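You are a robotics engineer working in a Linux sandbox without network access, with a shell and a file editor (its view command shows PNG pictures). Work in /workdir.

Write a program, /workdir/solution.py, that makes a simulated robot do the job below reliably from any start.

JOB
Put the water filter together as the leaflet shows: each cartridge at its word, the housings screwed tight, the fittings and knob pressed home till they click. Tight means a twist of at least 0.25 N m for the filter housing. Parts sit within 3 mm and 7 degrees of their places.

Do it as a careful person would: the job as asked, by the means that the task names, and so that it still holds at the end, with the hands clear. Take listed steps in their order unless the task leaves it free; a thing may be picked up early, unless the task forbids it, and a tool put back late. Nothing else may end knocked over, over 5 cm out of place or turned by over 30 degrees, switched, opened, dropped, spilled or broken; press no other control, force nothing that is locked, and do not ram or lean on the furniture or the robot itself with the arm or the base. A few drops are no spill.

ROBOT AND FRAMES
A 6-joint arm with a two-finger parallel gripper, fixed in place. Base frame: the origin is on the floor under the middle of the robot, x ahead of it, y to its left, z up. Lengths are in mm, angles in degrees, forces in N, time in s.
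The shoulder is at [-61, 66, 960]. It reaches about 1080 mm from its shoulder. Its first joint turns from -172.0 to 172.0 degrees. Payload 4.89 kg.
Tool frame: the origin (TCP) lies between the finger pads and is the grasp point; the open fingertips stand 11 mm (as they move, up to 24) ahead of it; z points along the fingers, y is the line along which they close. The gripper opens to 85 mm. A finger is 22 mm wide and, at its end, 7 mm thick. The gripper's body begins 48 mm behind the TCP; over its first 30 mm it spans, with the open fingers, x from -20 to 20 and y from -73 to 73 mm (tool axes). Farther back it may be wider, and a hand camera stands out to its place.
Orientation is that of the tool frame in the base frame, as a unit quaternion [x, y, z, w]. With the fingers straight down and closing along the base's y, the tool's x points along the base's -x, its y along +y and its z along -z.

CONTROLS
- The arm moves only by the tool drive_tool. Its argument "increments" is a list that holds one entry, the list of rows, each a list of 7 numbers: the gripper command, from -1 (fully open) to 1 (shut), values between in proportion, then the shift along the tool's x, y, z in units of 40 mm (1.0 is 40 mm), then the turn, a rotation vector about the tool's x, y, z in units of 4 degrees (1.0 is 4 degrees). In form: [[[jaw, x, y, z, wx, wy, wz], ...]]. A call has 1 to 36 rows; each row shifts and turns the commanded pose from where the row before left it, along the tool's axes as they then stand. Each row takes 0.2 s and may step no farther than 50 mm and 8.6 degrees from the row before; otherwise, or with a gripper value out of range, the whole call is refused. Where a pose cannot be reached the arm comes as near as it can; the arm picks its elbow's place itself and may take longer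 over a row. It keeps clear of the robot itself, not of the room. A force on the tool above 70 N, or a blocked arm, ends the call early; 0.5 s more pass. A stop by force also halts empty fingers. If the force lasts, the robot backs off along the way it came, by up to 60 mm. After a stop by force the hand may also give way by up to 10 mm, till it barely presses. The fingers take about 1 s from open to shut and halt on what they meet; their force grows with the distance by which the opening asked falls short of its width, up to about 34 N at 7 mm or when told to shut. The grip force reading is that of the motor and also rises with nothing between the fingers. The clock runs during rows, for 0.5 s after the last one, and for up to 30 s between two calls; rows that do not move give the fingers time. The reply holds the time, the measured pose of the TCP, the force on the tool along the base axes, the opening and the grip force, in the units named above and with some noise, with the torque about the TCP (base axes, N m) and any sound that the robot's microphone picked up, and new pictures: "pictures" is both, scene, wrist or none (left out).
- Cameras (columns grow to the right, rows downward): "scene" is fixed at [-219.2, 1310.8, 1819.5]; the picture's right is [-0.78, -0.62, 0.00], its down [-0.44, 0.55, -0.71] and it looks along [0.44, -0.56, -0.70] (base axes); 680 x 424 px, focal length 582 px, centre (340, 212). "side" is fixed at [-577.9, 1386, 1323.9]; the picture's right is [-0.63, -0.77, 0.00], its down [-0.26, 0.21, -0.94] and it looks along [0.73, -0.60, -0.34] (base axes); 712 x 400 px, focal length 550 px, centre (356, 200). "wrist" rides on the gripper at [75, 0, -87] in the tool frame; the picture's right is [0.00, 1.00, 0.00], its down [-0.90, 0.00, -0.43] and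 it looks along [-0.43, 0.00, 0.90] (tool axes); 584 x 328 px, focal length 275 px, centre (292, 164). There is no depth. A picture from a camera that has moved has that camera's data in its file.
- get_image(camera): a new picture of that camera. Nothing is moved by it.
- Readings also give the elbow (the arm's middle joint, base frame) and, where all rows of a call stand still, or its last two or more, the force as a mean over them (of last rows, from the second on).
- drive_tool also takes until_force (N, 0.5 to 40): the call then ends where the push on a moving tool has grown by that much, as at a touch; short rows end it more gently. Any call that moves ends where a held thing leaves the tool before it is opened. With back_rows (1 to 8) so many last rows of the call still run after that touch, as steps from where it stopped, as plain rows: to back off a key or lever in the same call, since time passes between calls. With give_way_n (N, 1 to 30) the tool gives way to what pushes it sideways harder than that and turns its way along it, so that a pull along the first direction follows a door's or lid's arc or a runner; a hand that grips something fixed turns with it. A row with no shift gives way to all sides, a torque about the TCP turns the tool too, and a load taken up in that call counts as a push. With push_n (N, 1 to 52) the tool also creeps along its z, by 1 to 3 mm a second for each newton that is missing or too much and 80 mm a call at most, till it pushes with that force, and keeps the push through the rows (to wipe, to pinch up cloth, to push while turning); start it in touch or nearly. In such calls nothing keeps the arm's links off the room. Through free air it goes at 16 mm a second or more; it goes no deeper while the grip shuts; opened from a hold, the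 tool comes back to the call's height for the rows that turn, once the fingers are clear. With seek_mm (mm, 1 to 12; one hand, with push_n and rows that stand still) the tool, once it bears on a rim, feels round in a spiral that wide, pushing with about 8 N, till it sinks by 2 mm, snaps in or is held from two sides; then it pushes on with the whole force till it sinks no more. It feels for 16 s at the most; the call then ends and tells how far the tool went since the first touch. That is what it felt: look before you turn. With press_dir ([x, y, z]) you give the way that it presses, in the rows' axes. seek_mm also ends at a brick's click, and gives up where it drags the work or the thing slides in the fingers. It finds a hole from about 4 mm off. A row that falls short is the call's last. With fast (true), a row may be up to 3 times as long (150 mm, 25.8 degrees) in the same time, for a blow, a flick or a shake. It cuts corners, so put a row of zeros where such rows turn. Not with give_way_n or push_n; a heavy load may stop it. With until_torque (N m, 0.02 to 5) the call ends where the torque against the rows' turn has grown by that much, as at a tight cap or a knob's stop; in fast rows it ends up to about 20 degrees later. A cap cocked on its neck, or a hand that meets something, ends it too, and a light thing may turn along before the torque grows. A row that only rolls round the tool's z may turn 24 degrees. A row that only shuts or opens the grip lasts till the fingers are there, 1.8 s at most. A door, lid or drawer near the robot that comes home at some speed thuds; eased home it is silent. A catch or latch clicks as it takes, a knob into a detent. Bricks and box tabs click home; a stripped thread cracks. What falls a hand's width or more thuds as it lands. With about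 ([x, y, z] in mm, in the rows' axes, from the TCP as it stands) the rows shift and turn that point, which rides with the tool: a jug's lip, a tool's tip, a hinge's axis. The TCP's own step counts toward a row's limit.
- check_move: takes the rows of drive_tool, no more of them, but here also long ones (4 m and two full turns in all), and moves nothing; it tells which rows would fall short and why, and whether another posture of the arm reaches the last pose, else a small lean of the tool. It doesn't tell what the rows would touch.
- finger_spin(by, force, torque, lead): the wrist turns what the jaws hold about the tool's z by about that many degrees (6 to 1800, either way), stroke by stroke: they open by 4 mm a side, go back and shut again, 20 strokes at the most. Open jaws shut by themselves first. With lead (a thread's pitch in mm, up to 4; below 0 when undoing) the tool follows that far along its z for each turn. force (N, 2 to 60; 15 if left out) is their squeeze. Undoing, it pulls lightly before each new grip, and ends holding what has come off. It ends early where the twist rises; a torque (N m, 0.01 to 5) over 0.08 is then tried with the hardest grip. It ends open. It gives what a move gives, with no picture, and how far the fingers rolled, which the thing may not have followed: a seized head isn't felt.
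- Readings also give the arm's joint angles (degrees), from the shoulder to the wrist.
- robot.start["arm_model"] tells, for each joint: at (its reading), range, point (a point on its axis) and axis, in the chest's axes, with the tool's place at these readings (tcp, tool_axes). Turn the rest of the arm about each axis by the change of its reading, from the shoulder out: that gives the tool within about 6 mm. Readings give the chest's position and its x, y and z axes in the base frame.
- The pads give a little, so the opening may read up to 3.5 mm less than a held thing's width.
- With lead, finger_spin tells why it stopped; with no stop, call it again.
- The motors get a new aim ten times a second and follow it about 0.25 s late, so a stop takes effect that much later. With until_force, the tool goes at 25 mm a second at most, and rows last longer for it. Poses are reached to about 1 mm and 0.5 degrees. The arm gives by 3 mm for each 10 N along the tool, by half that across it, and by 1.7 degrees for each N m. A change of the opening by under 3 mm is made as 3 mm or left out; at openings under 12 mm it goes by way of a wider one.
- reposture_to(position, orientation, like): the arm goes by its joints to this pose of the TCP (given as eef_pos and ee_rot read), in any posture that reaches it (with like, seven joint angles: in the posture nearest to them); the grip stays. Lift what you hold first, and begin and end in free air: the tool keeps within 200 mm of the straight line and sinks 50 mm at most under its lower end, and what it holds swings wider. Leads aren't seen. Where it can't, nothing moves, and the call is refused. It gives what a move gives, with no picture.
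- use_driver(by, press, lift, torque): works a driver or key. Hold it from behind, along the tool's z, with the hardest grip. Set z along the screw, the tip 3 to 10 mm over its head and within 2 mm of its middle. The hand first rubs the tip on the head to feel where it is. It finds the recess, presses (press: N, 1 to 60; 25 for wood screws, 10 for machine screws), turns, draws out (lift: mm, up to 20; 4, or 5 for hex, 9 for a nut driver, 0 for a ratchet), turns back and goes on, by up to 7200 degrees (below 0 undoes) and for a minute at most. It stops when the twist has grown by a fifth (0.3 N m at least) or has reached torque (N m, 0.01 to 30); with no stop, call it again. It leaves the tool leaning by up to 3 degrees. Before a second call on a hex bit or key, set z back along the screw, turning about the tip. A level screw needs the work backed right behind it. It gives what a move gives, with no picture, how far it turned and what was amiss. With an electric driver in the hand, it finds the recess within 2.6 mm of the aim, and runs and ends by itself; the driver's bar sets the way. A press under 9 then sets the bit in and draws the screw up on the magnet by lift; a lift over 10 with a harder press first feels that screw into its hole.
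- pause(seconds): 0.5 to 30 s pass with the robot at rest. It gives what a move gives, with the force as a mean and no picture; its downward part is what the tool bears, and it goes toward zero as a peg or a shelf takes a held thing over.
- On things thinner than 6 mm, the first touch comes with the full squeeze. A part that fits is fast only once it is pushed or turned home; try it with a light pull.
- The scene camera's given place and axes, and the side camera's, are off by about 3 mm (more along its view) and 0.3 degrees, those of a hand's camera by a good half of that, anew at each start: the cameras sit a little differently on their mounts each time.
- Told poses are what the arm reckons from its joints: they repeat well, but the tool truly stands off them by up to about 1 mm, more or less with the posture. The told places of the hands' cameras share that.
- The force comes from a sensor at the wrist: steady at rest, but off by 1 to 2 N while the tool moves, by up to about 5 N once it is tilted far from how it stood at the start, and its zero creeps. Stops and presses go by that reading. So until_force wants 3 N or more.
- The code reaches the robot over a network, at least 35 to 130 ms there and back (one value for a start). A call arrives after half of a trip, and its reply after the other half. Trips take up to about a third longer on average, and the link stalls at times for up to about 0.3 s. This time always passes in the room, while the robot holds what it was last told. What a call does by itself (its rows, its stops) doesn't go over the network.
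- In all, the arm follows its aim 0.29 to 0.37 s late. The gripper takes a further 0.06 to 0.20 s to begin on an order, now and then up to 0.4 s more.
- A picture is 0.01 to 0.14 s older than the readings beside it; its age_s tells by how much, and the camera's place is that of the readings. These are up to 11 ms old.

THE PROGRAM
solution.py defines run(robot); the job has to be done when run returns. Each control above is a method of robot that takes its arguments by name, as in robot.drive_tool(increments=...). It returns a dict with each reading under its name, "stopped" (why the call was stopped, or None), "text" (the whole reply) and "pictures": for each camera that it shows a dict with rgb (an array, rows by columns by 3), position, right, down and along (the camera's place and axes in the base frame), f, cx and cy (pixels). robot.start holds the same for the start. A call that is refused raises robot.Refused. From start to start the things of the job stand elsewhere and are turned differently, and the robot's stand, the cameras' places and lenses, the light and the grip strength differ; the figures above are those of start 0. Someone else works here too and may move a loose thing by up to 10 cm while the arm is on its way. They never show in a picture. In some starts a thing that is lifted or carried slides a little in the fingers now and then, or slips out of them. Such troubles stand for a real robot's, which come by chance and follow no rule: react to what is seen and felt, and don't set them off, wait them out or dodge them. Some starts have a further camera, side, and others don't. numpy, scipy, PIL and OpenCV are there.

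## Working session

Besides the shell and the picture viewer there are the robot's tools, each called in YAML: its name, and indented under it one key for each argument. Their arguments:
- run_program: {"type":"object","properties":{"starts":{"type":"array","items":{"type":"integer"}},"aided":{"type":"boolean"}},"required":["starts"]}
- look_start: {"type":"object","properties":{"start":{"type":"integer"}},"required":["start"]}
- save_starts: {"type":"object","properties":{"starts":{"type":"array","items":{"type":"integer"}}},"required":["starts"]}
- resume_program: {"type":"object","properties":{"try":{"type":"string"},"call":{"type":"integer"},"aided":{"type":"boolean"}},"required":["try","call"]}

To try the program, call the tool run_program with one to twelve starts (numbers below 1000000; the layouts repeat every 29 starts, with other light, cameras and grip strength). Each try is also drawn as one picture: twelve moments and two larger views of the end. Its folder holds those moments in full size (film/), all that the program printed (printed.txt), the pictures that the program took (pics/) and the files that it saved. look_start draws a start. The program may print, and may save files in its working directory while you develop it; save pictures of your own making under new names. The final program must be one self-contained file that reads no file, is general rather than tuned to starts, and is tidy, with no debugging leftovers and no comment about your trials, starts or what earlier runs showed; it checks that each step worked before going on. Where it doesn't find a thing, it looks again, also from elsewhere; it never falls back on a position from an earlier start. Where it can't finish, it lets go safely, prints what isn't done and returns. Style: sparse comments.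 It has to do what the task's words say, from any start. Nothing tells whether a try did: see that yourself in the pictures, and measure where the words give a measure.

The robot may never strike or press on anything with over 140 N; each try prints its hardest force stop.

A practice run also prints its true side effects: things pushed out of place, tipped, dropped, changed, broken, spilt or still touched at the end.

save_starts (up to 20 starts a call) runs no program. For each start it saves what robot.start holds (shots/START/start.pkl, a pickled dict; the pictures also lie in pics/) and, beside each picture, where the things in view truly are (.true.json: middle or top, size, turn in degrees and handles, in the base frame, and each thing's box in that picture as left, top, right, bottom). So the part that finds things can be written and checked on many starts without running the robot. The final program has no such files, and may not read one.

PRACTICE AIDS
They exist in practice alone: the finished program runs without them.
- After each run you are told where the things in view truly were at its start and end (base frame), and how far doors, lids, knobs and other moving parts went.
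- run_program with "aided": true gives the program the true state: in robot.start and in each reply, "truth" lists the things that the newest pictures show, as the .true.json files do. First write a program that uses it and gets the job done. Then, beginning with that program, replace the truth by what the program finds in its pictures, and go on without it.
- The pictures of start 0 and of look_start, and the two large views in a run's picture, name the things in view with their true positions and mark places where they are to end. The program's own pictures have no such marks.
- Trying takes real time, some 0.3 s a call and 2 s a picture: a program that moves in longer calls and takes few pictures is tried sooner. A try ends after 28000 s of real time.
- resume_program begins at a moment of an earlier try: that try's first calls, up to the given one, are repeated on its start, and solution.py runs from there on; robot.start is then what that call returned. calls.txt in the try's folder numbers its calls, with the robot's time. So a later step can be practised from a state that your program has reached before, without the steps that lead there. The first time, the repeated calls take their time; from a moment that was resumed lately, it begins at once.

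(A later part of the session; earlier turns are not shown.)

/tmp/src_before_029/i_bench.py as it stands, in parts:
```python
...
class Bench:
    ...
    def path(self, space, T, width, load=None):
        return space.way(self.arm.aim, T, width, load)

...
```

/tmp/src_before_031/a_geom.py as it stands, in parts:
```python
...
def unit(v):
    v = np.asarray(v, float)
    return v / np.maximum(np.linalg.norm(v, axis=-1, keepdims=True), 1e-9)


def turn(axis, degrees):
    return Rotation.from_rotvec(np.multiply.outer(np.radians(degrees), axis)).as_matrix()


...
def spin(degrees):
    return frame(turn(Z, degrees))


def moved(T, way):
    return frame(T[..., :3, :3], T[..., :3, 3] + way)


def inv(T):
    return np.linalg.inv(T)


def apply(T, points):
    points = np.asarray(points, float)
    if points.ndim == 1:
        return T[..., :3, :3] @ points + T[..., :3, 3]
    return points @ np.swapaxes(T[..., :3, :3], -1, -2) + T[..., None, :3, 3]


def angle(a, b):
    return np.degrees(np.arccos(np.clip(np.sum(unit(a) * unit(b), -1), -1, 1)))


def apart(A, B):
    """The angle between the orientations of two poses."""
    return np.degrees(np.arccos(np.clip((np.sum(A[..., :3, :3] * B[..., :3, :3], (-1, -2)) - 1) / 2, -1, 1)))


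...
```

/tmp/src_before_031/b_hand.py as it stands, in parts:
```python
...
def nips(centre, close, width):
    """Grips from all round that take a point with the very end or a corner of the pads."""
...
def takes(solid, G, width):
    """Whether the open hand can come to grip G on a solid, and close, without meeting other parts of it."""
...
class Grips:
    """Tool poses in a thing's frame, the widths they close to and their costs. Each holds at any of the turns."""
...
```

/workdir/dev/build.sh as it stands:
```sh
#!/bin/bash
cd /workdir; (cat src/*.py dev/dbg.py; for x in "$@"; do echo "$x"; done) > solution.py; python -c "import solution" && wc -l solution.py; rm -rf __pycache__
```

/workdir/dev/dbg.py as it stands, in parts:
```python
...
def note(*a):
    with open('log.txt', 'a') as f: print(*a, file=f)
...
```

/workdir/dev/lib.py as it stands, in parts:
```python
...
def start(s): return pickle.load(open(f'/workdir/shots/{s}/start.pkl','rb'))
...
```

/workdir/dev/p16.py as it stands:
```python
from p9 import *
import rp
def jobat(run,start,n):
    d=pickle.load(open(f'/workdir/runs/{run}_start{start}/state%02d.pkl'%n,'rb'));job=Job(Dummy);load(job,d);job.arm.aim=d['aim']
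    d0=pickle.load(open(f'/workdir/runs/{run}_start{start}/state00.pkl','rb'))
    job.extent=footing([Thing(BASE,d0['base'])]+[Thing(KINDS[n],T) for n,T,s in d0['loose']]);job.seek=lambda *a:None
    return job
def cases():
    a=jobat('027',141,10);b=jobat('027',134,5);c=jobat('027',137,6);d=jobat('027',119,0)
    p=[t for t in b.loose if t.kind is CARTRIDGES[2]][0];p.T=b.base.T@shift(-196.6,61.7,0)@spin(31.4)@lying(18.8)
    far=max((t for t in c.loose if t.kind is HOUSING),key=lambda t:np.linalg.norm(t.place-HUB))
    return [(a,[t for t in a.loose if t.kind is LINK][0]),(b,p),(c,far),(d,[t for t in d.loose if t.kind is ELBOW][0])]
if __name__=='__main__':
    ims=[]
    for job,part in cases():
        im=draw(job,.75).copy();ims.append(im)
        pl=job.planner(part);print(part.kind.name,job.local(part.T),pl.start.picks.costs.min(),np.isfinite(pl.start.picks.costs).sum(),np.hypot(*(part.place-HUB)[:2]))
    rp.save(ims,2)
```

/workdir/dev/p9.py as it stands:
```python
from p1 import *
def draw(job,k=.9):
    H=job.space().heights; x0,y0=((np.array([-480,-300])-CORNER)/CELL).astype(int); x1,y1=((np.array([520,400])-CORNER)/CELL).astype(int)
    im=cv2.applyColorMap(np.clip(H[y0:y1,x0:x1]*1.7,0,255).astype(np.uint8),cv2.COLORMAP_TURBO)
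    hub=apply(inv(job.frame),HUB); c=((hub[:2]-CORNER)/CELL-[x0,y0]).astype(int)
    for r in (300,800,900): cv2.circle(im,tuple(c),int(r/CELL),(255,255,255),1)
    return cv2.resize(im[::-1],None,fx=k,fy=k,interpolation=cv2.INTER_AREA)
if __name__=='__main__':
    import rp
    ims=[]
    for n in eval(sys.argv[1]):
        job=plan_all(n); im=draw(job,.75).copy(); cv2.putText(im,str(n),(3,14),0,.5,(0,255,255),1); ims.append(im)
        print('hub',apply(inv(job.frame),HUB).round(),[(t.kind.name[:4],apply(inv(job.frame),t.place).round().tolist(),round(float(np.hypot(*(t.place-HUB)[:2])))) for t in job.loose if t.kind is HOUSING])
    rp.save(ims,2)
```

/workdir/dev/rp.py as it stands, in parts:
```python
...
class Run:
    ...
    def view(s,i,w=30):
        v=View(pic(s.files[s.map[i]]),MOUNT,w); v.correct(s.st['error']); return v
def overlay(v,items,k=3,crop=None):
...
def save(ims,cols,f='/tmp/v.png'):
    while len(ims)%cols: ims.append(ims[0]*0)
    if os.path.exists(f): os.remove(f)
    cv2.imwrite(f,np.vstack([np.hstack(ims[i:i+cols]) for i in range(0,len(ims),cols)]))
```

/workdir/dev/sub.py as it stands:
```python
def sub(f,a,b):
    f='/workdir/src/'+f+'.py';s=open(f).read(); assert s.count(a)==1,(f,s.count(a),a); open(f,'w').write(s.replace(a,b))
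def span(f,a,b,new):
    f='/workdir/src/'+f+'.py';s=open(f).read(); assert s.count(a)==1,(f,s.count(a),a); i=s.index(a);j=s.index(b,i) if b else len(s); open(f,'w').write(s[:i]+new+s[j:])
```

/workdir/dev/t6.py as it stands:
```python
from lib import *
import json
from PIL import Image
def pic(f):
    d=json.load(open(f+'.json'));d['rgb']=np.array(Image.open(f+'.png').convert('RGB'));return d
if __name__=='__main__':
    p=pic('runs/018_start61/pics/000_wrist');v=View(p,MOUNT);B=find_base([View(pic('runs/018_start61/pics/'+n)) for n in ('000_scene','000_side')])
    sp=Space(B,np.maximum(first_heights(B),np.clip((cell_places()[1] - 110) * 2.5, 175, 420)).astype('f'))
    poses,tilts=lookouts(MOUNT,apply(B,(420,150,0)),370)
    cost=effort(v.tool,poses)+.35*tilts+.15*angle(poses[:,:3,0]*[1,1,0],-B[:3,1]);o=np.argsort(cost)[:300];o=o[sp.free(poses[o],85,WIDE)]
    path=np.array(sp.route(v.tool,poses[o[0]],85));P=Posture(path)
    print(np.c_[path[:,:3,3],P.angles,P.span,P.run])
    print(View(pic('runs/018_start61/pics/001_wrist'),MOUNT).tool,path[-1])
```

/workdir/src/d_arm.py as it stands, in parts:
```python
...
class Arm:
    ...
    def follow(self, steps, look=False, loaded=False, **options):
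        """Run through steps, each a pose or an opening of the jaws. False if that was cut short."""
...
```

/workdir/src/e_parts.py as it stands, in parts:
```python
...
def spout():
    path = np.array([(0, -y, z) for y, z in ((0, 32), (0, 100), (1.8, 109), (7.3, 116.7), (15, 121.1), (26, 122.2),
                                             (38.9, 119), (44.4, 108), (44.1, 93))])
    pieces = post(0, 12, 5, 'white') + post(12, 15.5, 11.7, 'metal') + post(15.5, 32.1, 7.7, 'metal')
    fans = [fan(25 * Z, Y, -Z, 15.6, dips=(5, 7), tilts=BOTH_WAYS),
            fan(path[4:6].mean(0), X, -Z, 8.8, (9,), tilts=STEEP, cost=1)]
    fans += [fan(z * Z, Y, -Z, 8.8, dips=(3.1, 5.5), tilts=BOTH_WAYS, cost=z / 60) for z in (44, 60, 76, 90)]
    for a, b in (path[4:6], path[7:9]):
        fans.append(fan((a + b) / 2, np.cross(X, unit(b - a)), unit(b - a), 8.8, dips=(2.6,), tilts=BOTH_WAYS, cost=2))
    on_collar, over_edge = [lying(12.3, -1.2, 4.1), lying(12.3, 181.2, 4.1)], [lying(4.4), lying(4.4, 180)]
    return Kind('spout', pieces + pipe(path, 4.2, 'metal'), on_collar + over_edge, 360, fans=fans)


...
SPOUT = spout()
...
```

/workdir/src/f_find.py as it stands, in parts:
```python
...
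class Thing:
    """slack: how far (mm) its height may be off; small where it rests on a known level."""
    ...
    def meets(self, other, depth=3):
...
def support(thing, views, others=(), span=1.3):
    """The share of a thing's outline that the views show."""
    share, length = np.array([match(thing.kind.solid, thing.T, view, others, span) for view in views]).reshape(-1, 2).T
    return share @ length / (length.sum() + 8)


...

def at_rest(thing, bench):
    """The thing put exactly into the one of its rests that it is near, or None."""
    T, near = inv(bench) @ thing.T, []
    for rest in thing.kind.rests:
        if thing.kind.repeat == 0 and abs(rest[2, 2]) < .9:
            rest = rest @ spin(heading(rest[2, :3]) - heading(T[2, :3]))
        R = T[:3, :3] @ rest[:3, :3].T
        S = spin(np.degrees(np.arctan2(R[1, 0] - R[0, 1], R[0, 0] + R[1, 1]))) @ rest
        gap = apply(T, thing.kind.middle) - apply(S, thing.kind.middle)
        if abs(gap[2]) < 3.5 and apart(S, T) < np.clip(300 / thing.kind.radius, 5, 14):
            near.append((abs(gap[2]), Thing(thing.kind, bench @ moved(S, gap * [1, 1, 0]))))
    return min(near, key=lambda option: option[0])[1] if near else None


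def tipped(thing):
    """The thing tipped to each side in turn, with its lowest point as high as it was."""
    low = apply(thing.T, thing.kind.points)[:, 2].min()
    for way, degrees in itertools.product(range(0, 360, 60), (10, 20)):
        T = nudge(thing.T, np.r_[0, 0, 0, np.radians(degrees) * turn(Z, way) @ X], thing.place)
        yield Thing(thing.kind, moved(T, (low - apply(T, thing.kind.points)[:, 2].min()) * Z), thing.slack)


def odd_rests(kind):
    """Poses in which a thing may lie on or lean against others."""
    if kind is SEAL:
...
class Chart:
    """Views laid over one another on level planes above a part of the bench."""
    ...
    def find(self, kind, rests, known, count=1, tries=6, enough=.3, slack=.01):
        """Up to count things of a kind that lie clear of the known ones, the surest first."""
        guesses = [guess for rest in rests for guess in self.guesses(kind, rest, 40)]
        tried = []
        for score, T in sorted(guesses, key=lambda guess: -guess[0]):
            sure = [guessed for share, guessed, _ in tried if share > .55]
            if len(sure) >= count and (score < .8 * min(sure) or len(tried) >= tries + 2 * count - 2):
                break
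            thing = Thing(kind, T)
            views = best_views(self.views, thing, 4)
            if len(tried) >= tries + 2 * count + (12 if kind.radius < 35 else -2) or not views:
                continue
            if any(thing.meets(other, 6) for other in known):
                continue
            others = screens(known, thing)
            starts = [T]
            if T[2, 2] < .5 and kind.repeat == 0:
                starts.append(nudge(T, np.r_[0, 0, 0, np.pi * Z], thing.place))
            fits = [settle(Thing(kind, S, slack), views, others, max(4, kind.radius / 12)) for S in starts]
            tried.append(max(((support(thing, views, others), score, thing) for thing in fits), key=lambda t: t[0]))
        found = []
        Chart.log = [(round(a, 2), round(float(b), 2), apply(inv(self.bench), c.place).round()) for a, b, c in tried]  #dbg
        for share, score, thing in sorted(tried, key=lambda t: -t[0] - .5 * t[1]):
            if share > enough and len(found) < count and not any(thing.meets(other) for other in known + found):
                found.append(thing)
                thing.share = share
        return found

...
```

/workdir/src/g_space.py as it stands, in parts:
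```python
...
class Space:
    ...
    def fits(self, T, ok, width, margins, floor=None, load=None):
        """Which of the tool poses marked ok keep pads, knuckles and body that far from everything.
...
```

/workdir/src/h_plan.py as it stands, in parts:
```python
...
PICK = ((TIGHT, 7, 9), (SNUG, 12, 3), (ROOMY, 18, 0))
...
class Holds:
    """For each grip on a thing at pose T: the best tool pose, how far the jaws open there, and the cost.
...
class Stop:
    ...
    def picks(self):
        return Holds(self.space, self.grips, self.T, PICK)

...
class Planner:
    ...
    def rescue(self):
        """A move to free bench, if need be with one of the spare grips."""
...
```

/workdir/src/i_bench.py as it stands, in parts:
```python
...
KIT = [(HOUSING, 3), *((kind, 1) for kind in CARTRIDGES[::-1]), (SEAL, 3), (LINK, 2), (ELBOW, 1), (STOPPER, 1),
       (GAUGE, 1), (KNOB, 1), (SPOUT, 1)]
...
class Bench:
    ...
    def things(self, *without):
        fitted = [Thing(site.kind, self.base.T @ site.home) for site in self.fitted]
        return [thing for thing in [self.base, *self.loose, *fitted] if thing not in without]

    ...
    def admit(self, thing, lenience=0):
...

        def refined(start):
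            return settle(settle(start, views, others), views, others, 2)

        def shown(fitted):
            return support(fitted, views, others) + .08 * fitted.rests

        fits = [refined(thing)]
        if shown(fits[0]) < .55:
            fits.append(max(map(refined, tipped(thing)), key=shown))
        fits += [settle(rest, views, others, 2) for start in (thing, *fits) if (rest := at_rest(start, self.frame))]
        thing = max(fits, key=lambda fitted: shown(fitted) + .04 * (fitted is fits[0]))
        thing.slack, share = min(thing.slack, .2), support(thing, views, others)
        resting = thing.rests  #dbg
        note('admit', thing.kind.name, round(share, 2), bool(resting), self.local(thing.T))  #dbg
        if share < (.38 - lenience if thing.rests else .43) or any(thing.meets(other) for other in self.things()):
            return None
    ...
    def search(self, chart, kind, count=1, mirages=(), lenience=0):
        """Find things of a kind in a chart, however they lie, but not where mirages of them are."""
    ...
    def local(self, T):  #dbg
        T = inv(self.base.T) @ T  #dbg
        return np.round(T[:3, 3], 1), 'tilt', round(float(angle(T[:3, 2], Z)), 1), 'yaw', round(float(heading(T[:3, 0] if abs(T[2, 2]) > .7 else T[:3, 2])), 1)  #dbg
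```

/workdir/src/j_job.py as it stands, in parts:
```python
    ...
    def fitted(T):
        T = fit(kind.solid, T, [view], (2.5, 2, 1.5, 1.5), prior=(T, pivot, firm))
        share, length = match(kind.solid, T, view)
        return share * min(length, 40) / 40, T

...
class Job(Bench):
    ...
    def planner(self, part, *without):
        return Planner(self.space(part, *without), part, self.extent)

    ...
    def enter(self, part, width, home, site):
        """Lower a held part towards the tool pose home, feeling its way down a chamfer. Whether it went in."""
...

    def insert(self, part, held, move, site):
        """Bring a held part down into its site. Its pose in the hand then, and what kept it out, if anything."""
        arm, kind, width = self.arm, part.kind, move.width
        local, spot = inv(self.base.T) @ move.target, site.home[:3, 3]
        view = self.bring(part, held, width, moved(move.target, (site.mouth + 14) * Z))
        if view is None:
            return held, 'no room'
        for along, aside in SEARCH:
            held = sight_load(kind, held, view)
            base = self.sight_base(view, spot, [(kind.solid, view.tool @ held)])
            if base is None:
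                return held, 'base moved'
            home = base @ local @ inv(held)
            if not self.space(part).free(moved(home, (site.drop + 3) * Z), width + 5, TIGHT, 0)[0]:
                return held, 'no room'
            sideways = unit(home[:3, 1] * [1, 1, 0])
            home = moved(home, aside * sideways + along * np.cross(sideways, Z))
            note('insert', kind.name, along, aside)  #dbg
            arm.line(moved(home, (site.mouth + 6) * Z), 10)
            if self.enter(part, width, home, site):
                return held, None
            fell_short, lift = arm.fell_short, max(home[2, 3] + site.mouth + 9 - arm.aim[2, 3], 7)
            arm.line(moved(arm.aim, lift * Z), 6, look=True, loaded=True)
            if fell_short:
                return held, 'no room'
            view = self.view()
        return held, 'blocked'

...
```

View /tmp/v.png

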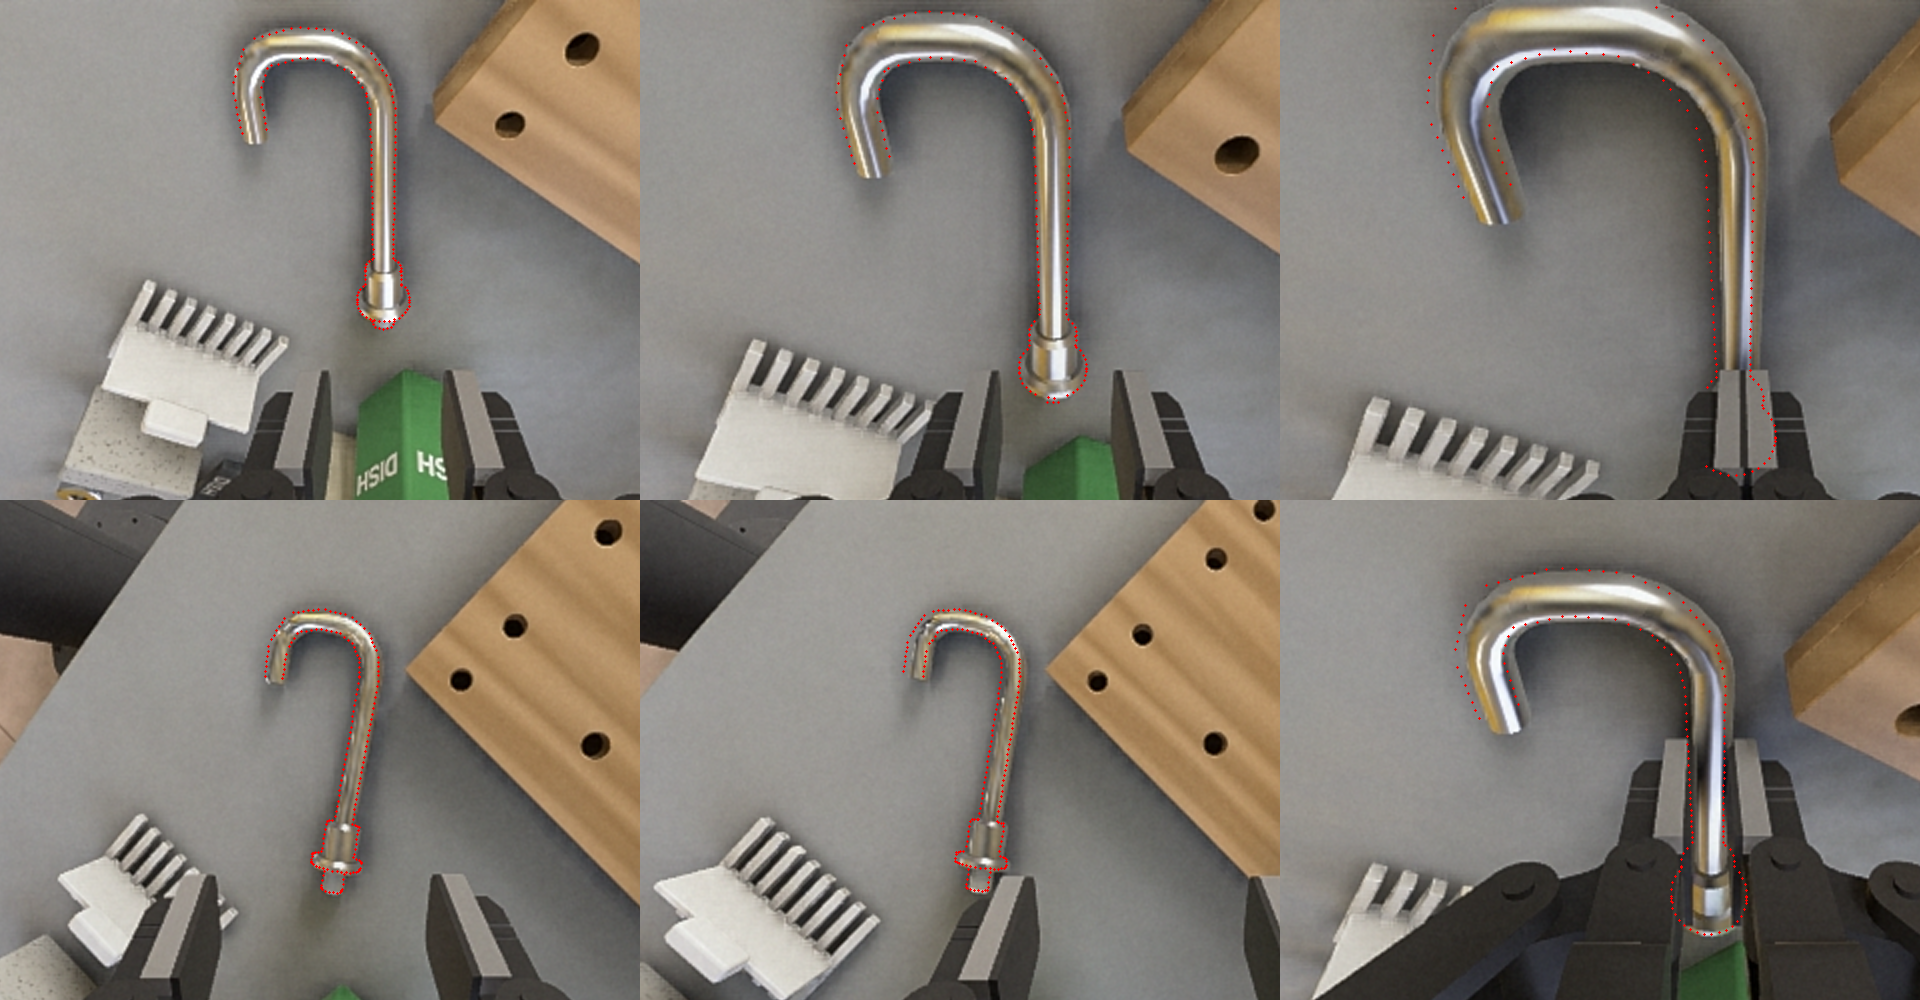

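```bash
cd /workdir/dev; cat > q14.py <<'P'
from rp import *
r=Run('034',303,15)
ims=[]
for i in (250,251,274,275):
    v=r.view(i,50); ims.append(cv2.resize(v.rgb,None,fx=1.6,fy=1.6,interpolation=cv2.INTER_CUBIC)[...,::-1])
save(ims,2)
P
OMP_NUM_THREADS=1 python q14.py; cat ../src/b_hand.py
```

```text
# ---------------------------------------------------------------- the hand

def tip_reach(width):
    """How far the fingertips stand ahead of the TCP."""
    return np.sqrt(57.5 ** 2 - (width / 2 - 5.5) ** 2) - 33


def bar(a, b, half_x, half_thick):
    a, b = np.array([0., *a]), np.array([0., *b])
    z = unit(b - a)
    return box((-half_x, -half_thick, 0), (half_x, half_thick, np.linalg.norm(b - a)), 'hand',
               frame(np.column_stack([X, np.cross(z, X), z]), a), edges=False)


@functools.cache
def finger_pieces(width):
    y, z = width / 2, tip_reach(width)
    pieces = []
    for s in (-1, 1):
        pieces += box((-11, s * y, z - 37.5), (11, s * (y + 7.5), z), 'hand')
        pieces += box((-8, s * y, z - 37.5), (8, s * (y + 12), z - 6), 'hand', edges=False)
        pieces += bar((s * (y + 7), z - 36), (s * (y + 7), z - 50), 15, 7)
        pieces += bar((s * (y + 7), z - 44), (s * (y + 25), z - 50), 14, 7)
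        pieces += bar((s * (y + 25), z - 44), (s * (57 + width / 9), -62 - width / 4.5), 15, 7)
        pieces += bar((s * (y + 7), z - 44), (s * 13, -75), 19.5, 7)
    return pieces


BODY = Solid(box((-20, -36, -100), (20, 36, -48), 'hand') + post(-200, -88, 39, 'hand')
             + post(-290, -200, 45, 'hand') + box((-55, -19, -120), (-20, 19, -80), 'hand')
             + box((-15, -20, -28), (15, 20, 2), 'hand', frame(turn(Y, -25.5), (75, 0, -87)))
             + box((38, -8, -125), (75, 8, -100), 'hand'), pitch=50)


@functools.cache
def fingers(width):
    return Solid(finger_pieces(width))


@functools.cache
def hand_points(width):
    """Points on the pads, on the knuckles and on the body."""
    pieces = finger_pieces(width)
    return (Solid(pieces[:2] + pieces[6:8], 50).skin(5.5), Solid(pieces[2:6] + pieces[8:], 50).skin(14),
            BODY.skin(19))


TILTS = (0, 15, 30, 38, 45, 52, 60, 70, 80, 90, 105, 120, 135, 150)
BOTH_WAYS = TILTS + tuple(-tilt for tilt in TILTS[1:])
STEEP = (0, 15, -15, 30, -30, 45, -45)


def fan(centre, close, along, width, depths=(), dips=(), tilts=TILTS, cost=0):
    """Grips on a line of contact that runs along a direction, tilted from it about the closing axis.

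    The pads take the centre of that line at one of depths behind their ends, or reach over it
    with a corner by one of dips.
    """
    grips = []
    for tilt, side in itertools.product(tilts, (1, -1)):
        y, z = side * close, turn(close, tilt) @ along
        R = np.column_stack([np.cross(y, z), y, z])
        u, _, w = along @ R
        spots = [(0, depth, depth) for depth in depths]
        for dip in dips if abs(u) > .4 else ():
            x = max(0, 11 - dip / (2 * abs(w) + 1e-9))
            spots.append((-np.sign(u * w) * x, (dip - abs(w) * (11 - x)) / abs(u), dip))
        grips += [(frame(R, centre - R @ (x, 0, tip_reach(width) - depth)), width, cost + 14 / bite)
                  for x, depth, bite in spots]
    return grips


def nips(centre, close, width):
    """Grips from all round that take a point with the very end or a corner of the pads."""
    grips = []
    for tilt, y in itertools.product(range(0, 360, 15), (close, -close)):
        z = turn(close, tilt) @ across(close)[0]
        R = np.column_stack([np.cross(y, z), y, z])
        grips += [(frame(R, centre - R @ (x, 0, tip_reach(width) - depth)), width, 24 / depth + abs(x) / 4)
                  for x in (-8, 0, 8) for depth in (2.5, 4, 6)]
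    return grips


def takes(solid, G, width):
    """Whether the open hand can come to grip G on a solid, and close, without meeting other parts of it."""
    low, high = solid.skin(4).min(0) - 4, solid.skin(4).max(0) + 4
    for opening, backs, margin in ((width + 4, [0], 0), (width + 18, [0, 12, 28, 50], .8)):
        for points, least in zip(hand_points(round(opening)), (margin, 2, 4)):
            points = apply(G @ frame(pos=-np.outer(backs, Z)), points).reshape(-1, 3)
            points = points[np.all((points > low) & (points < high), 1)]
            if len(points) and solid.distance(points).min() < least:
                return False
    return True


class Grips:
    """Tool poses in a thing's frame, the widths they close to and their costs. Each holds at any of the turns."""

    def __init__(self, grips, turns):
        self.turns = turns
        self.poses, self.widths, self.costs = (np.array(column) for column in zip(*grips))
```

View /tmp/v.png

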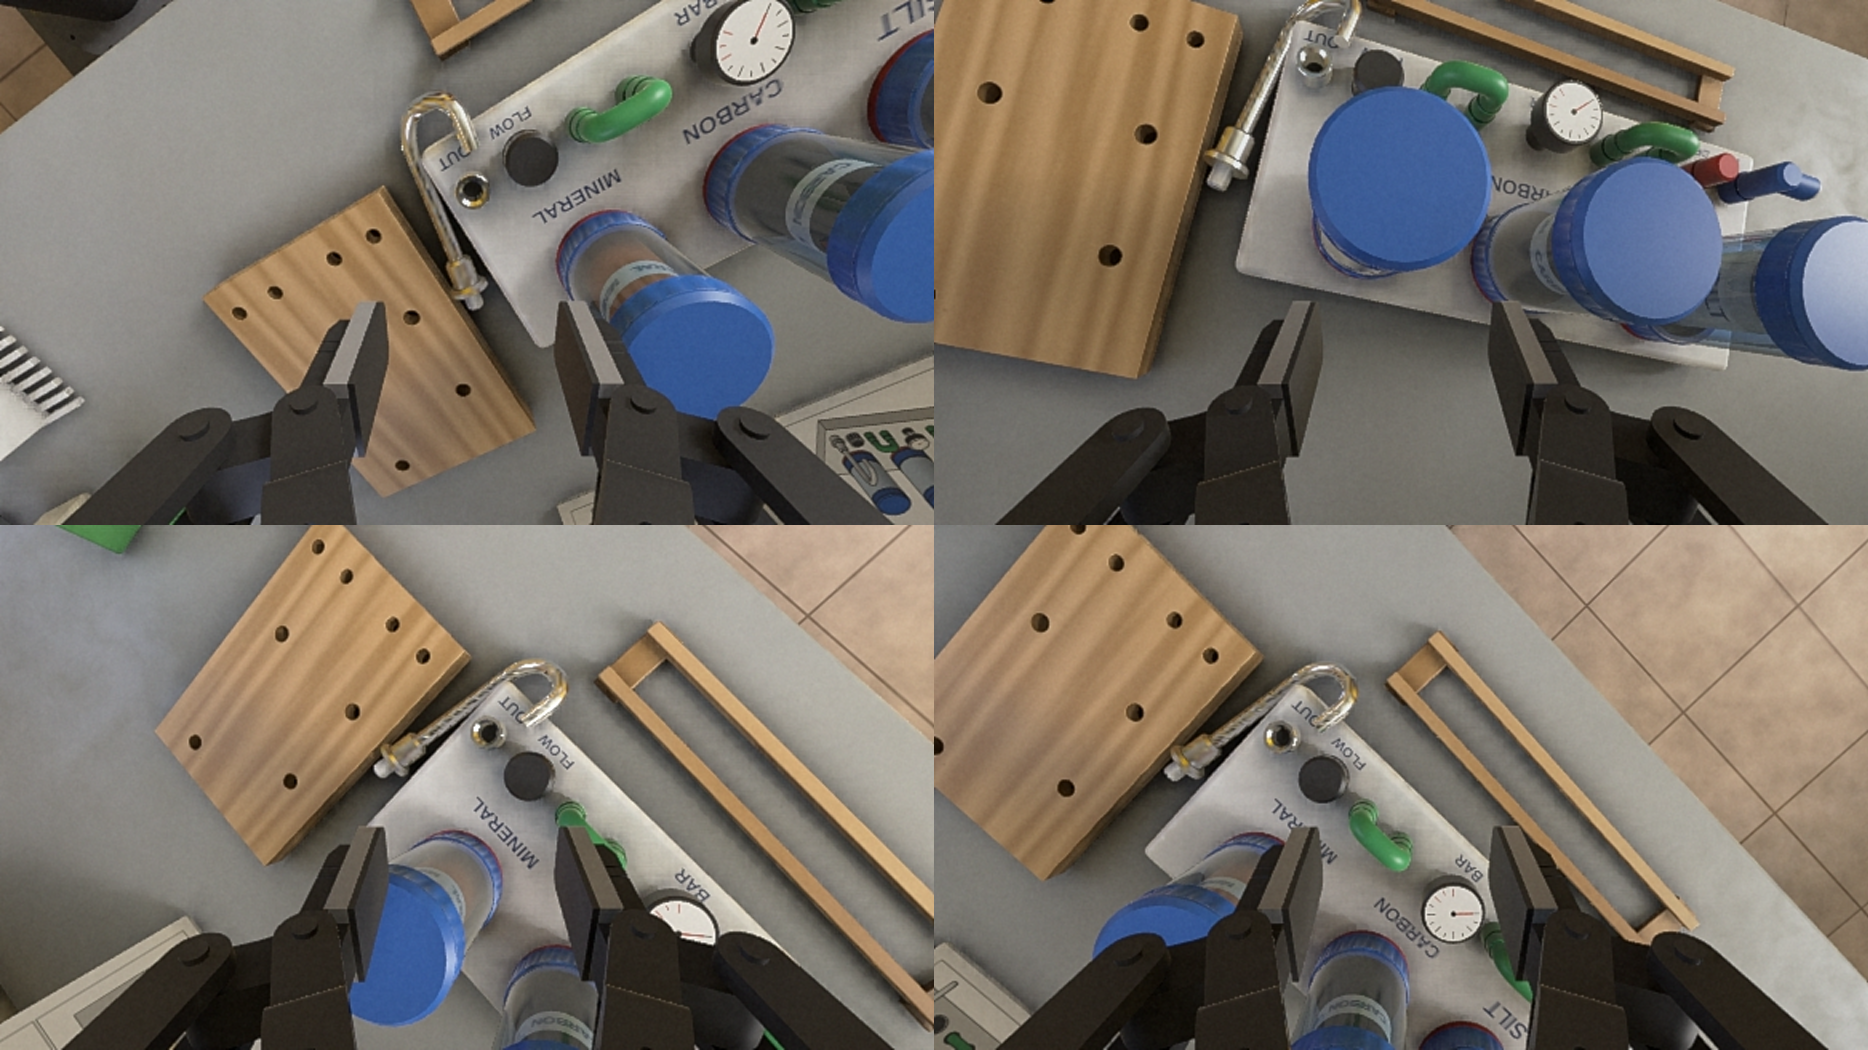

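```bash
cd /workdir; grep -n "rests" src/*.py | grep -v "\.rests\b[^[]" | cut -c1-150; cat > /tmp/ed.py <<'P'
import sys; sys.path.insert(0,'/workdir/dev')
from sub import *
sub('e_parts',"""    on_collar, over_edge = [""","""    runs = (Z, [z * Z for z in (44, 68, 92)] + [path[7:9].mean(0)]), (Y, [path[5]])
    spares = [(turn(run, degrees) @ X, 8.8, centres) for run, centres in runs for degrees in range(0, 180, 30)]
    on_collar, over_edge = [""")
sub('e_parts',"on_collar + over_edge, 360, fans=fans)","on_collar + over_edge, 360, fans=fans, spares=spares)")
sub('f_find',"""        if abs(gap[2]) < 3.5 and apart(S, T) < np.clip(300 / thing.kind.radius, 5, 14):
            near.append((abs(gap[2]), Thing(thing.kind, bench @ moved(S, gap * [1, 1, 0]))))
""","""        S = moved(S, gap * [1, 1, 0])
        if abs(gap[2]) < 3.5 and apart(S, T) < np.clip(300 / thing.kind.radius, 5, 14) and not sunk(thing.kind, S):
            near.append((abs(gap[2]), Thing(thing.kind, bench @ S)))
""")
sub('f_find',"""def at_rest(thing, bench):""",'''def sunk(kind, T):
    """Whether a pose in the bench's frame reaches below its top, other than where its front edge may be."""
    _, y, z = apply(T, kind.points).T
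    return np.any((z < -3) & (y > -170))


def at_rest(thing, bench):''')
sub('f_find',"""            if any(thing.meets(other, 6) for other in known):
""","""            if sunk(kind, inv(self.bench) @ T) or any(thing.meets(other, 6) for other in known):
""")
sub('j_job',"""    def insert(self, part, held, move, site):""",'''    def hemmed_in(self, way):
        """Whether the held part meets something on a small move to one side."""
        arm, here = self.arm, self.arm.aim
        arm.follow([here] * 3, loaded=True)
        free = arm.force
        arm.follow([moved(here, 2 * way)] * 4, loaded=True)
        push = (free - arm.force) @ way
        note('hemmed', round(push, 1))  #dbg
        arm.follow([here], loaded=True)
        return push > 1.2

    def insert(self, part, held, move, site):''')
sub('j_job',"""            home = moved(home, aside * sideways + along * np.cross(sideways, Z))
""","""            offset = aside * sideways + along * np.cross(sideways, Z)
            home = moved(home, offset)
""")
sub('j_job',"""            if self.enter(part, width, home, site):
""","""            # This far out, a stem may sink as deep beside its port as in it.
            beside = abs(along) > 5 and site.mouth < 13
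            if self.enter(part, width, home, site) and (not beside or self.hemmed_in(unit(offset))):
""")
P
python /tmp/ed.py; cd dev; cat > q15.py <<'P'
from p16 import *
import rp
job=jobat('034',303,15)
r=rp.Run('034',303,15)
part=[t for t in job.loose if t.kind is SPOUT][0]
views=[r.view(i,50) for i in (274,275)]
job.loose.remove(part)
ch=Chart(views,job.frame,(60,-150),(280,100))
job.look_round=lambda *a:views
f=job.search(ch,SPOUT); part=f[0]
print(job.local(part.T))
rp.save([rp.overlay(v,[(SPOUT.solid,part.T,(0,0,255))],4,(700,700)) for v in views],2)
t=time.time(); m=job.planner(part).rescue(); print(time.time()-t, m and (m.firm,m.gape,m.hold.round(2),job.local(m.target),angle((part.T@m.hold)[:3,2],-Z)))
P
OMP_NUM_THREADS=1 python q15.py
```

```text
src/e_parts.py:17:    rests: how it stands or lies, the likeliest first. repeat: the turn about z after which its shape
src/e_parts.py:22:    def __init__(self, name, pieces, rests, repeat=0, pitch=2.5, fans=(), spares=(), marked=False):
src/f_find.py:100:    """slack: how far (mm) its height may be off; small where it rests on a known level."""
src/f_find.py:113:    def rests(self):
src/f_find.py:196:    """The thing put exactly into the one of its rests that it is near, or None."""
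src/f_find.py:217:def odd_rests(kind):
src/f_find.py:222:        options = itertools.product(kind.rests[:4], ((-22, 0), (22, 0), (0, BLOCK_TOP + 4), (0, 42)))
src/f_find.py:223:    rests = [shift(0, 0, DECK + 1)]
src/f_find.py:227:            rests.append(moved(T, (height - apply(T, kind.points)[:, 2].min()) * Z))
src/f_find.py:228:    return rests
src/f_find.py:308:    def find(self, kind, rests, known, count=1, tries=6, enough=.3, slack=.01):
src/f_find.py:310:        guesses = [guess for rest in rests for guess in self.guesses(kind, rest, 40)]
src/h_plan.py:121:        for rest in kind.rests[:3]:
src/i_bench.py:123:            self.loose += chart.find(kind, kind.rests[:2], self.things(), count)
src/i_bench.py:174:            return support(fitted, views, others) + .08 * fitted.rests
src/i_bench.py:195:            for thing in chart.find(kind, rests, self.things() + mirages, count + 1, enough=.27, slack=slack):
(array([166.9,  28.2,  12.1]), 'tilt', 93.9, 'yaw', -99.5)
2.6367053985595703 None
```

```bash
cd /workdir/dev; cat >> q15.py <<'P'
for k,_ in KIT: print(k.name,[round(float(apply(R,k.points)[:,2].min()),1) for R in k.rests])
pl=job.planner(part); kind=SPOUT
print(pl.start.picks.costs.min())
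for close,width,centres in kind.spares:
    for c in centres:
        g=nips(np.array(c),close,width); H=Holds(pl.space,Grips(g,spin(np.array([0.]))),part.T,PICK)
        ok=np.isfinite(H.costs)
        if ok.any(): print(close,c,ok.sum(),H.costs.min().round(1),sum(takes(kind.solid,*x[:2]) for x,o in zip(g,ok) if o))
print(apply(inv(job.base.T)@part.T,[(0,0,100),(0,-26,122),(0,-44,100)]))
P
OMP_NUM_THREADS=1 python q15.py
```

```text
(array([166.9,  28.2,  12.1]), 'tilt', 93.9, 'yaw', -99.5)
1.8957874774932861 None
housing [0.0, 0.0]
mineral cartridge [0.0, 0.0]
carbon cartridge [0.0, 0.0]
silt cartridge [0.0, 0.0]
seal [0.0, 12.0]
link [0.0, -0.3]
elbow [0.0, 0.0]
stopper [0.2, 0.0]
gauge [0.0, 8.0, -0.0, 0.0, 0.0]
knob [0.0, 0.1]
spout [-0.5, -0.5, -7.3, -7.3]
inf
[[150.44 -70.2    5.29]
 [121.18 -87.59   4.33]
 [107.05 -63.     6.2 ]]
```

View /tmp/v.png

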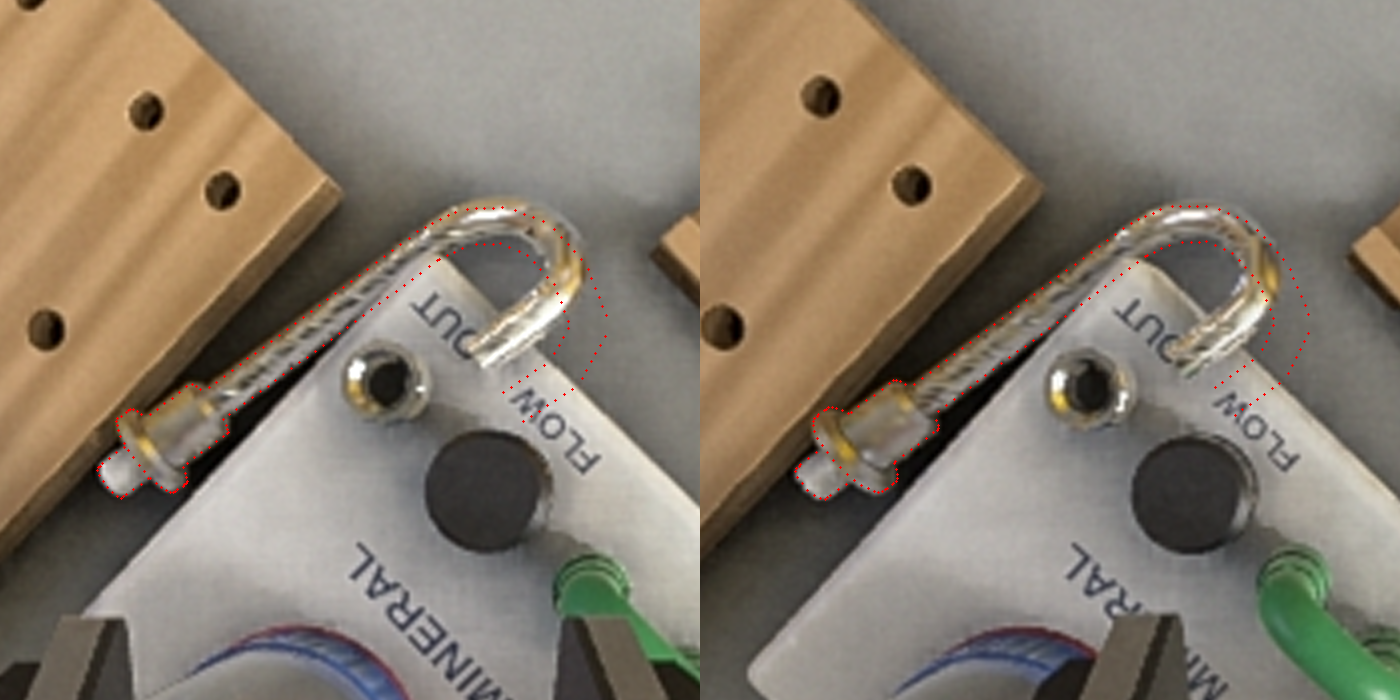

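```bash
cd /workdir; cat > /tmp/ed.py <<'P'
import sys; sys.path.insert(0,'/workdir/dev')
from sub import *
sub('f_find',"""        yield Thing(thing.kind, moved(T, (low - apply(T, thing.kind.points)[:, 2].min()) * Z), thing.slack)
""","""        yield Thing(thing.kind, moved(T, (low - apply(T, thing.kind.points)[:, 2].min()) * Z), thing.slack)
    for degrees in (-80, -60, -45, -30, 30, 45, 60, 80) if thing.kind is SPOUT else ():
        if apply(thing.T @ spin(degrees), thing.kind.points)[:, 2].min() > low - 3:
            yield Thing(thing.kind, thing.T @ spin(degrees), thing.slack)
""")
sub('f_find','''"""The thing tipped to each side in turn, with its lowest point as high as it was."""''','''"""The thing tipped to each side in turn, or rolled, with its lowest point as high as it was."""''')
sub('i_bench',"""            return support(fitted, views, others) + .08 * fitted.rests
""","""            wedged = any(fitted.meets(other, .5) for other in self.things())
            return support(fitted, views, others) + .08 * fitted.rests - .08 * wedged
""")
sub('i_bench',"if shown(fits[0]) < .55:","if shown(fits[0]) < .55 or thing.kind is SPOUT:")
P
python /tmp/ed.py; cd dev; sed -i 's/^job=jobat/import lib; Job.admit.__globals__["note"]=print\njob=jobat/; /^for k,_ in KIT/d' q15.py;  OMP_NUM_THREADS=1 python q15.py
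```

```text
admit spout 0.61 False (array([166.9,  28. ,  12.3]), 'tilt', 91.9, 'yaw', -100.1)
(array([166.9,  28. ,  12.3]), 'tilt', 91.9, 'yaw', -100.1)
5.849714994430542 (np.False_, np.float64(15.8), array([[ -0.5 ,  -0.  ,   0.87, -23.04],
       [  0.87,  -0.  ,   0.5 , -30.07],
       [ -0.  ,   1.  ,   0.  , 122.2 ],
       [  0.  ,   0.  ,   0.  ,   1.  ]]), (array([-290.3,   49.9,   12.2]), 'tilt', 94.0, 'yaw', -44.3), np.float64(12.067438387902918))
10.003279768599072
[-0.5   0.87  0.  ] [  0.   -44.25 100.5 ] 20 5.1 6
[-0.87  0.5   0.  ] [  0.   -44.25 100.5 ] 4 12.2 1
[ 0.  0. -1.] [  0.  -26.  122.2] 15 9.3 6
[-0.5   0.   -0.87] [  0.  -26.  122.2] 25 4.4 13
[[149.36 -70.35   8.96]
 [126.36 -89.19  25.57]
 [116.95 -65.59  38.33]]
```

View /tmp/v.png

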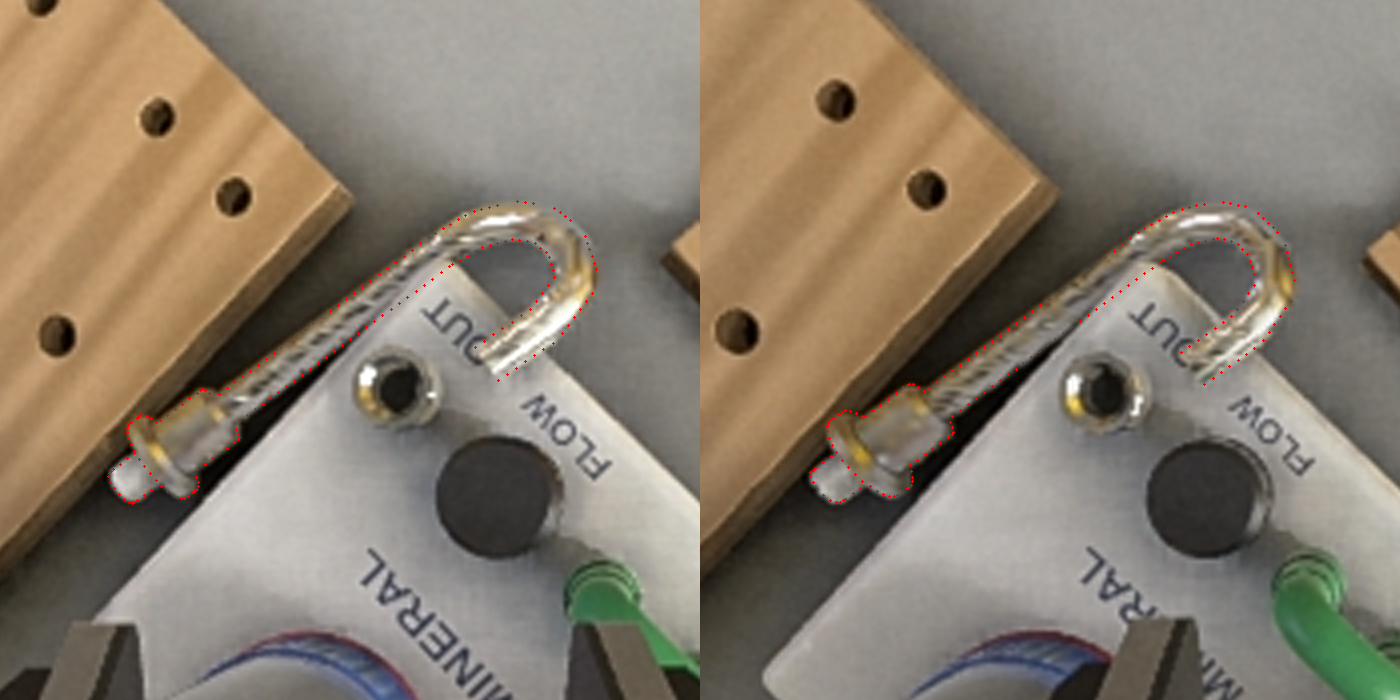

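```bash
cd /workdir; for r in 034_start300 032_start290 034_start309; do awk '/CARRY gauge/{f=1} /DONE gauge/{f=0} f' runs/$r/log.txt | grep -v "^base\|^checkpoint" | sed -e 's/stopped in row \([0-9]*\): the force on the tool changed by as much as was asked; the commanded pose now lies on the row.s line, as far along as the tool got/F@\1/; s/  */ /g; s/array//g' | cut -c1-150; echo; done; grep -c "^dropped" runs/034*/log.txt; grep -c "^feel" runs/034*/log.txt
```

```text
CARRY gauge (([317.4, 63.4, 0.2]), 'tilt', 0.1, 'yaw', -0.4) to (([ -0., -42., 28.]), 'tilt', 0.0, 'yaw', 0.0) seated cost 3.5 gape 51.3 tilts [0. 0.]
view 118 [ 73. -512. 879.] 777.8
confirm gauge 0.58 [ 0.3 -0.3 0. ] 0.0
CARRY gauge (([317.1, 63.7, 0.2]), 'tilt', 0.1, 'yaw', 138.2) to (([ -0., -42., 28.]), 'tilt', 0.0, 'yaw', -0.0) seated cost 3.9 gape 51.3 tilts [0. 0
view 119 [ 75. -513. 878.] 781.5
confirm gauge 0.6 [-0.1 0.4 0. ] 0.0
view 120 [ 74. -513. 818.] 783.4
confirm gauge 0.64 [0.2 0. 0. ] 0.0
pick gauge short 0.5 None opening 33.7 33.3 F [-0.2 0.08 0.79]
view 121 [ 74. -513. 788.] 787.1
held 0.62 [ 0. 0.2 -0. ][ 0. -0. -0.]
bring True 26 None 33.2
view 122 [ 393. -417. 841.] 793.5
load gauge 0.75 [1.5 0.1 1.2][0.1 0.4 0. ] slid 0.76 [ 0.1 -0. 3.7][0.3 0.4 0. ] 
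insert gauge 0 0
feel 14.3 sunk 1.0 [1.01 3.28 4.87]
feel 13.0 sunk 3.1 [1.73 1.38 0.95]
in 4.4 F@5 [1.2 0.5 1.2] ['heard: snap']
view 123 [ 392. -416. 901.] 809.0
seated gauge 0.65 1 [0.1 3. 0.4 2.9]
view 124 [ 393. -417. 892.] 812.0
seated gauge 0.67 1 [0.1 2.9 0.4 2.4]
press 26 [-0.1 0. 0.5] F@14 [0.2 0.4 2.8] ['heard: snap']
view 125 [ 393. -417. 894.] 820.0
seated gauge 0.65 1 [0. 1.5 0.2 2.9]

CARRY gauge (([-90.6, 127.5, 0.2]), 'tilt', 0.1, 'yaw', -0.1) to (([ 0., -42., 28.]), 'tilt', 0.0, 'yaw', -0.0) seated cost 5.5 gape 45.3 tilts [0. 0.
view 109 [545. 644. 873.] 737.5
confirm gauge 0.71 [-0.4 -0.6 0. ] 0.0
CARRY gauge (([-90. , 127.1, 0.2]), 'tilt', 0.1, 'yaw', 100.6) to (([ 0., -42., 28.]), 'tilt', 0.0, 'yaw', -0.0) seated cost 2.1 gape 51.3 tilts [0. 0
view 110 [545. 644. 873.] 740.1
confirm gauge 0.75 [-0.1 0.3 0. ] 0.0
view 111 [544. 644. 814.] 741.7
confirm gauge 0.72 [-0.5 -0.7 -0. ] 0.0
pick gauge short 0.7 None opening 33.5 33.3 F [-0.96 -0.18 0.69]
view 112 [544. 644. 784.] 745.4
held 0.64 [-1.3 0.1 -0.1][0.1 0.1 0. ]
bring True 24 None 33.2
view 113 [373. 556. 836.] 751.3
load gauge 0.76 [ 1.7 -0.2 1.4][-0.2 0.5 0. ] slid 0.75 [ 0.2 -0.2 3.6][-0. -0.1 -0. ] 
insert gauge 0 0
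in 5.8 F@9 [-0.9 0. -0.5] ['heard: snap']
view 114 [373. 556. 900.] 758.8
seated gauge 0.72 1 [ 0. 3. 0.1 -4.4]
view 115 [374. 557. 891.] 761.6
seated gauge 0.73 1 [ 0. 3.5 0.3 -4.2]
press 26 [-0.4 0.5 0.7] F@14 [-1.6 -0.8 3.9] ['heard: snap']
view 116 [374. 556. 894.] 769.5
seated gauge 0.72 1 [ 0.1 2. 0.4 -4.2]

CARRY gauge (([395.4, 149.1, 0.4]), 'tilt', 0.1, 'yaw', -0.3) to (([ -0., -42., 28.]), 'tilt', 0.0, 'yaw', -0.0) seated cost 2.0 gape 51.3 tilts [0. 0
view 112 [ 11. -703. 875.] 724.1
confirm gauge 0.79 [-0.2 0.1 0. ] 0.0
CARRY gauge (([395.6, 149. , 0.4]), 'tilt', 0.1, 'yaw', -137.3) to (([ -0., -42., 28.]), 'tilt', 0.0, 'yaw', 0.0) seated cost 2.1 gape 51.3 tilts [0. 
view 113 [ 11. -703. 875.] 727.9
confirm gauge 0.83 [0.4 0.6 0. ] 0.0
view 114 [ 12. -703. 815.] 729.5
confirm gauge 0.86 [-0.1 -0.2 -0. ] 0.0
pick gauge short 0.8 None opening 33.6 33.3 F [ 0.48 -0.22 -0.4 ]
view 115 [ 12. -703. 785.] 733.1
held 0.85 [-0.4 -0.4 0. ][ 0.1 0.3 -0. ]
bring True 28 None 33.6
view 116 [ 407. -512. 838.] 739.9
load gauge 0.63 [-0. -0. 0.][ 0.2 0.2 -0. ] slid 0.63 [-0.2 -0. 0.3][ 0.4 0.2 -0. ] 
insert gauge 0 0
in 1.9 F@10 [ 0.2 -0.3 1.1] ['heard: snap']
view 117 [ 406. -512. 894.] 748.2
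seated gauge 0.73 1 [0.1 2.7 0.4 0. ]
view 118 [ 406. -514. 891.] 751.0
seated gauge 0.75 1 [ 0.1 2.8 0.4 -1.4]
press 26 [-0.1 -0.5 0.6] F@15 [ 0.6 -0.9 0.9] ['heard: snap']
view 119 [ 407. -513. 894.] 759.0
seated gauge 0.71 1 [ 0. 1.5 0.1 -0.2]

runs/034_start300/log.txt:0
runs/034_start301/log.txt:0
runs/034_start302/log.txt:0
runs/034_start303/log.txt:4
runs/034_start305/log.txt:0
runs/034_start309/log.txt:0
runs/034_start310/log.txt:0
runs/034_start312/log.txt:0
runs/034_start300/log.txt:22
runs/034_start301/log.txt:4
runs/034_start302/log.txt:18
runs/034_start303/log.txt:16
runs/034_start305/log.txt:0
runs/034_start309/log.txt:3
runs/034_start310/log.txt:6
runs/034_start312/log.txt:10
```

```bash
cd /workdir; for r in 300 302 303 312; do echo "== $r"; grep -E "^(CARRY|feel|dropped|HITCH|REVIEW|seek|SHORT|roll|END)" runs/034_start$r/log.txt | sed -e 's/ cartridge//' | awk '{k=$1; if($1=="CARRY") k=$2; if($1=="feel") k="f"; if($1=="seek") k="SEEK"; if($1=="dropped") k="DROP"; printf "%s ", k} END{print ""}'; done; dev/final.sh; dev/build.sh
```

```text
== 300
seal seal seal silt carbon mineral housing housing housing housing f f f f f link link stopper HITCH stopper elbow elbow elbow elbow gauge gauge f f knob f f spout f spout SHORT f f f f f f f f f f f f 
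== 302
seal seal seal silt carbon mineral housing housing housing housing link f f f f f f f f f f f f link stopper elbow f elbow elbow f f gauge knob f f f spout spout 
== 303
housing seal DROP SEEK REVIEW seal DROP SEEK REVIEW seal SEEK seal seal seal DROP SEEK REVIEW seal seal seal seal DROP SEEK REVIEW silt carbon mineral housing housing housing housing housing link link stopper stopper elbow elbow elbow elbow f gauge gauge knob f f f spout SHORT SHORT SEEK spout f f f f f f f f f f f f SEEK REVIEW REVIEW 
== 312
seal seal seal silt carbon mineral housing housing housing housing link link f f f f f f stopper stopper elbow elbow elbow elbow f elbow f elbow elbow f f gauge gauge knob spout spout 
unused def __len__
undefined set()
2500 solution.py
2574 solution.py
```

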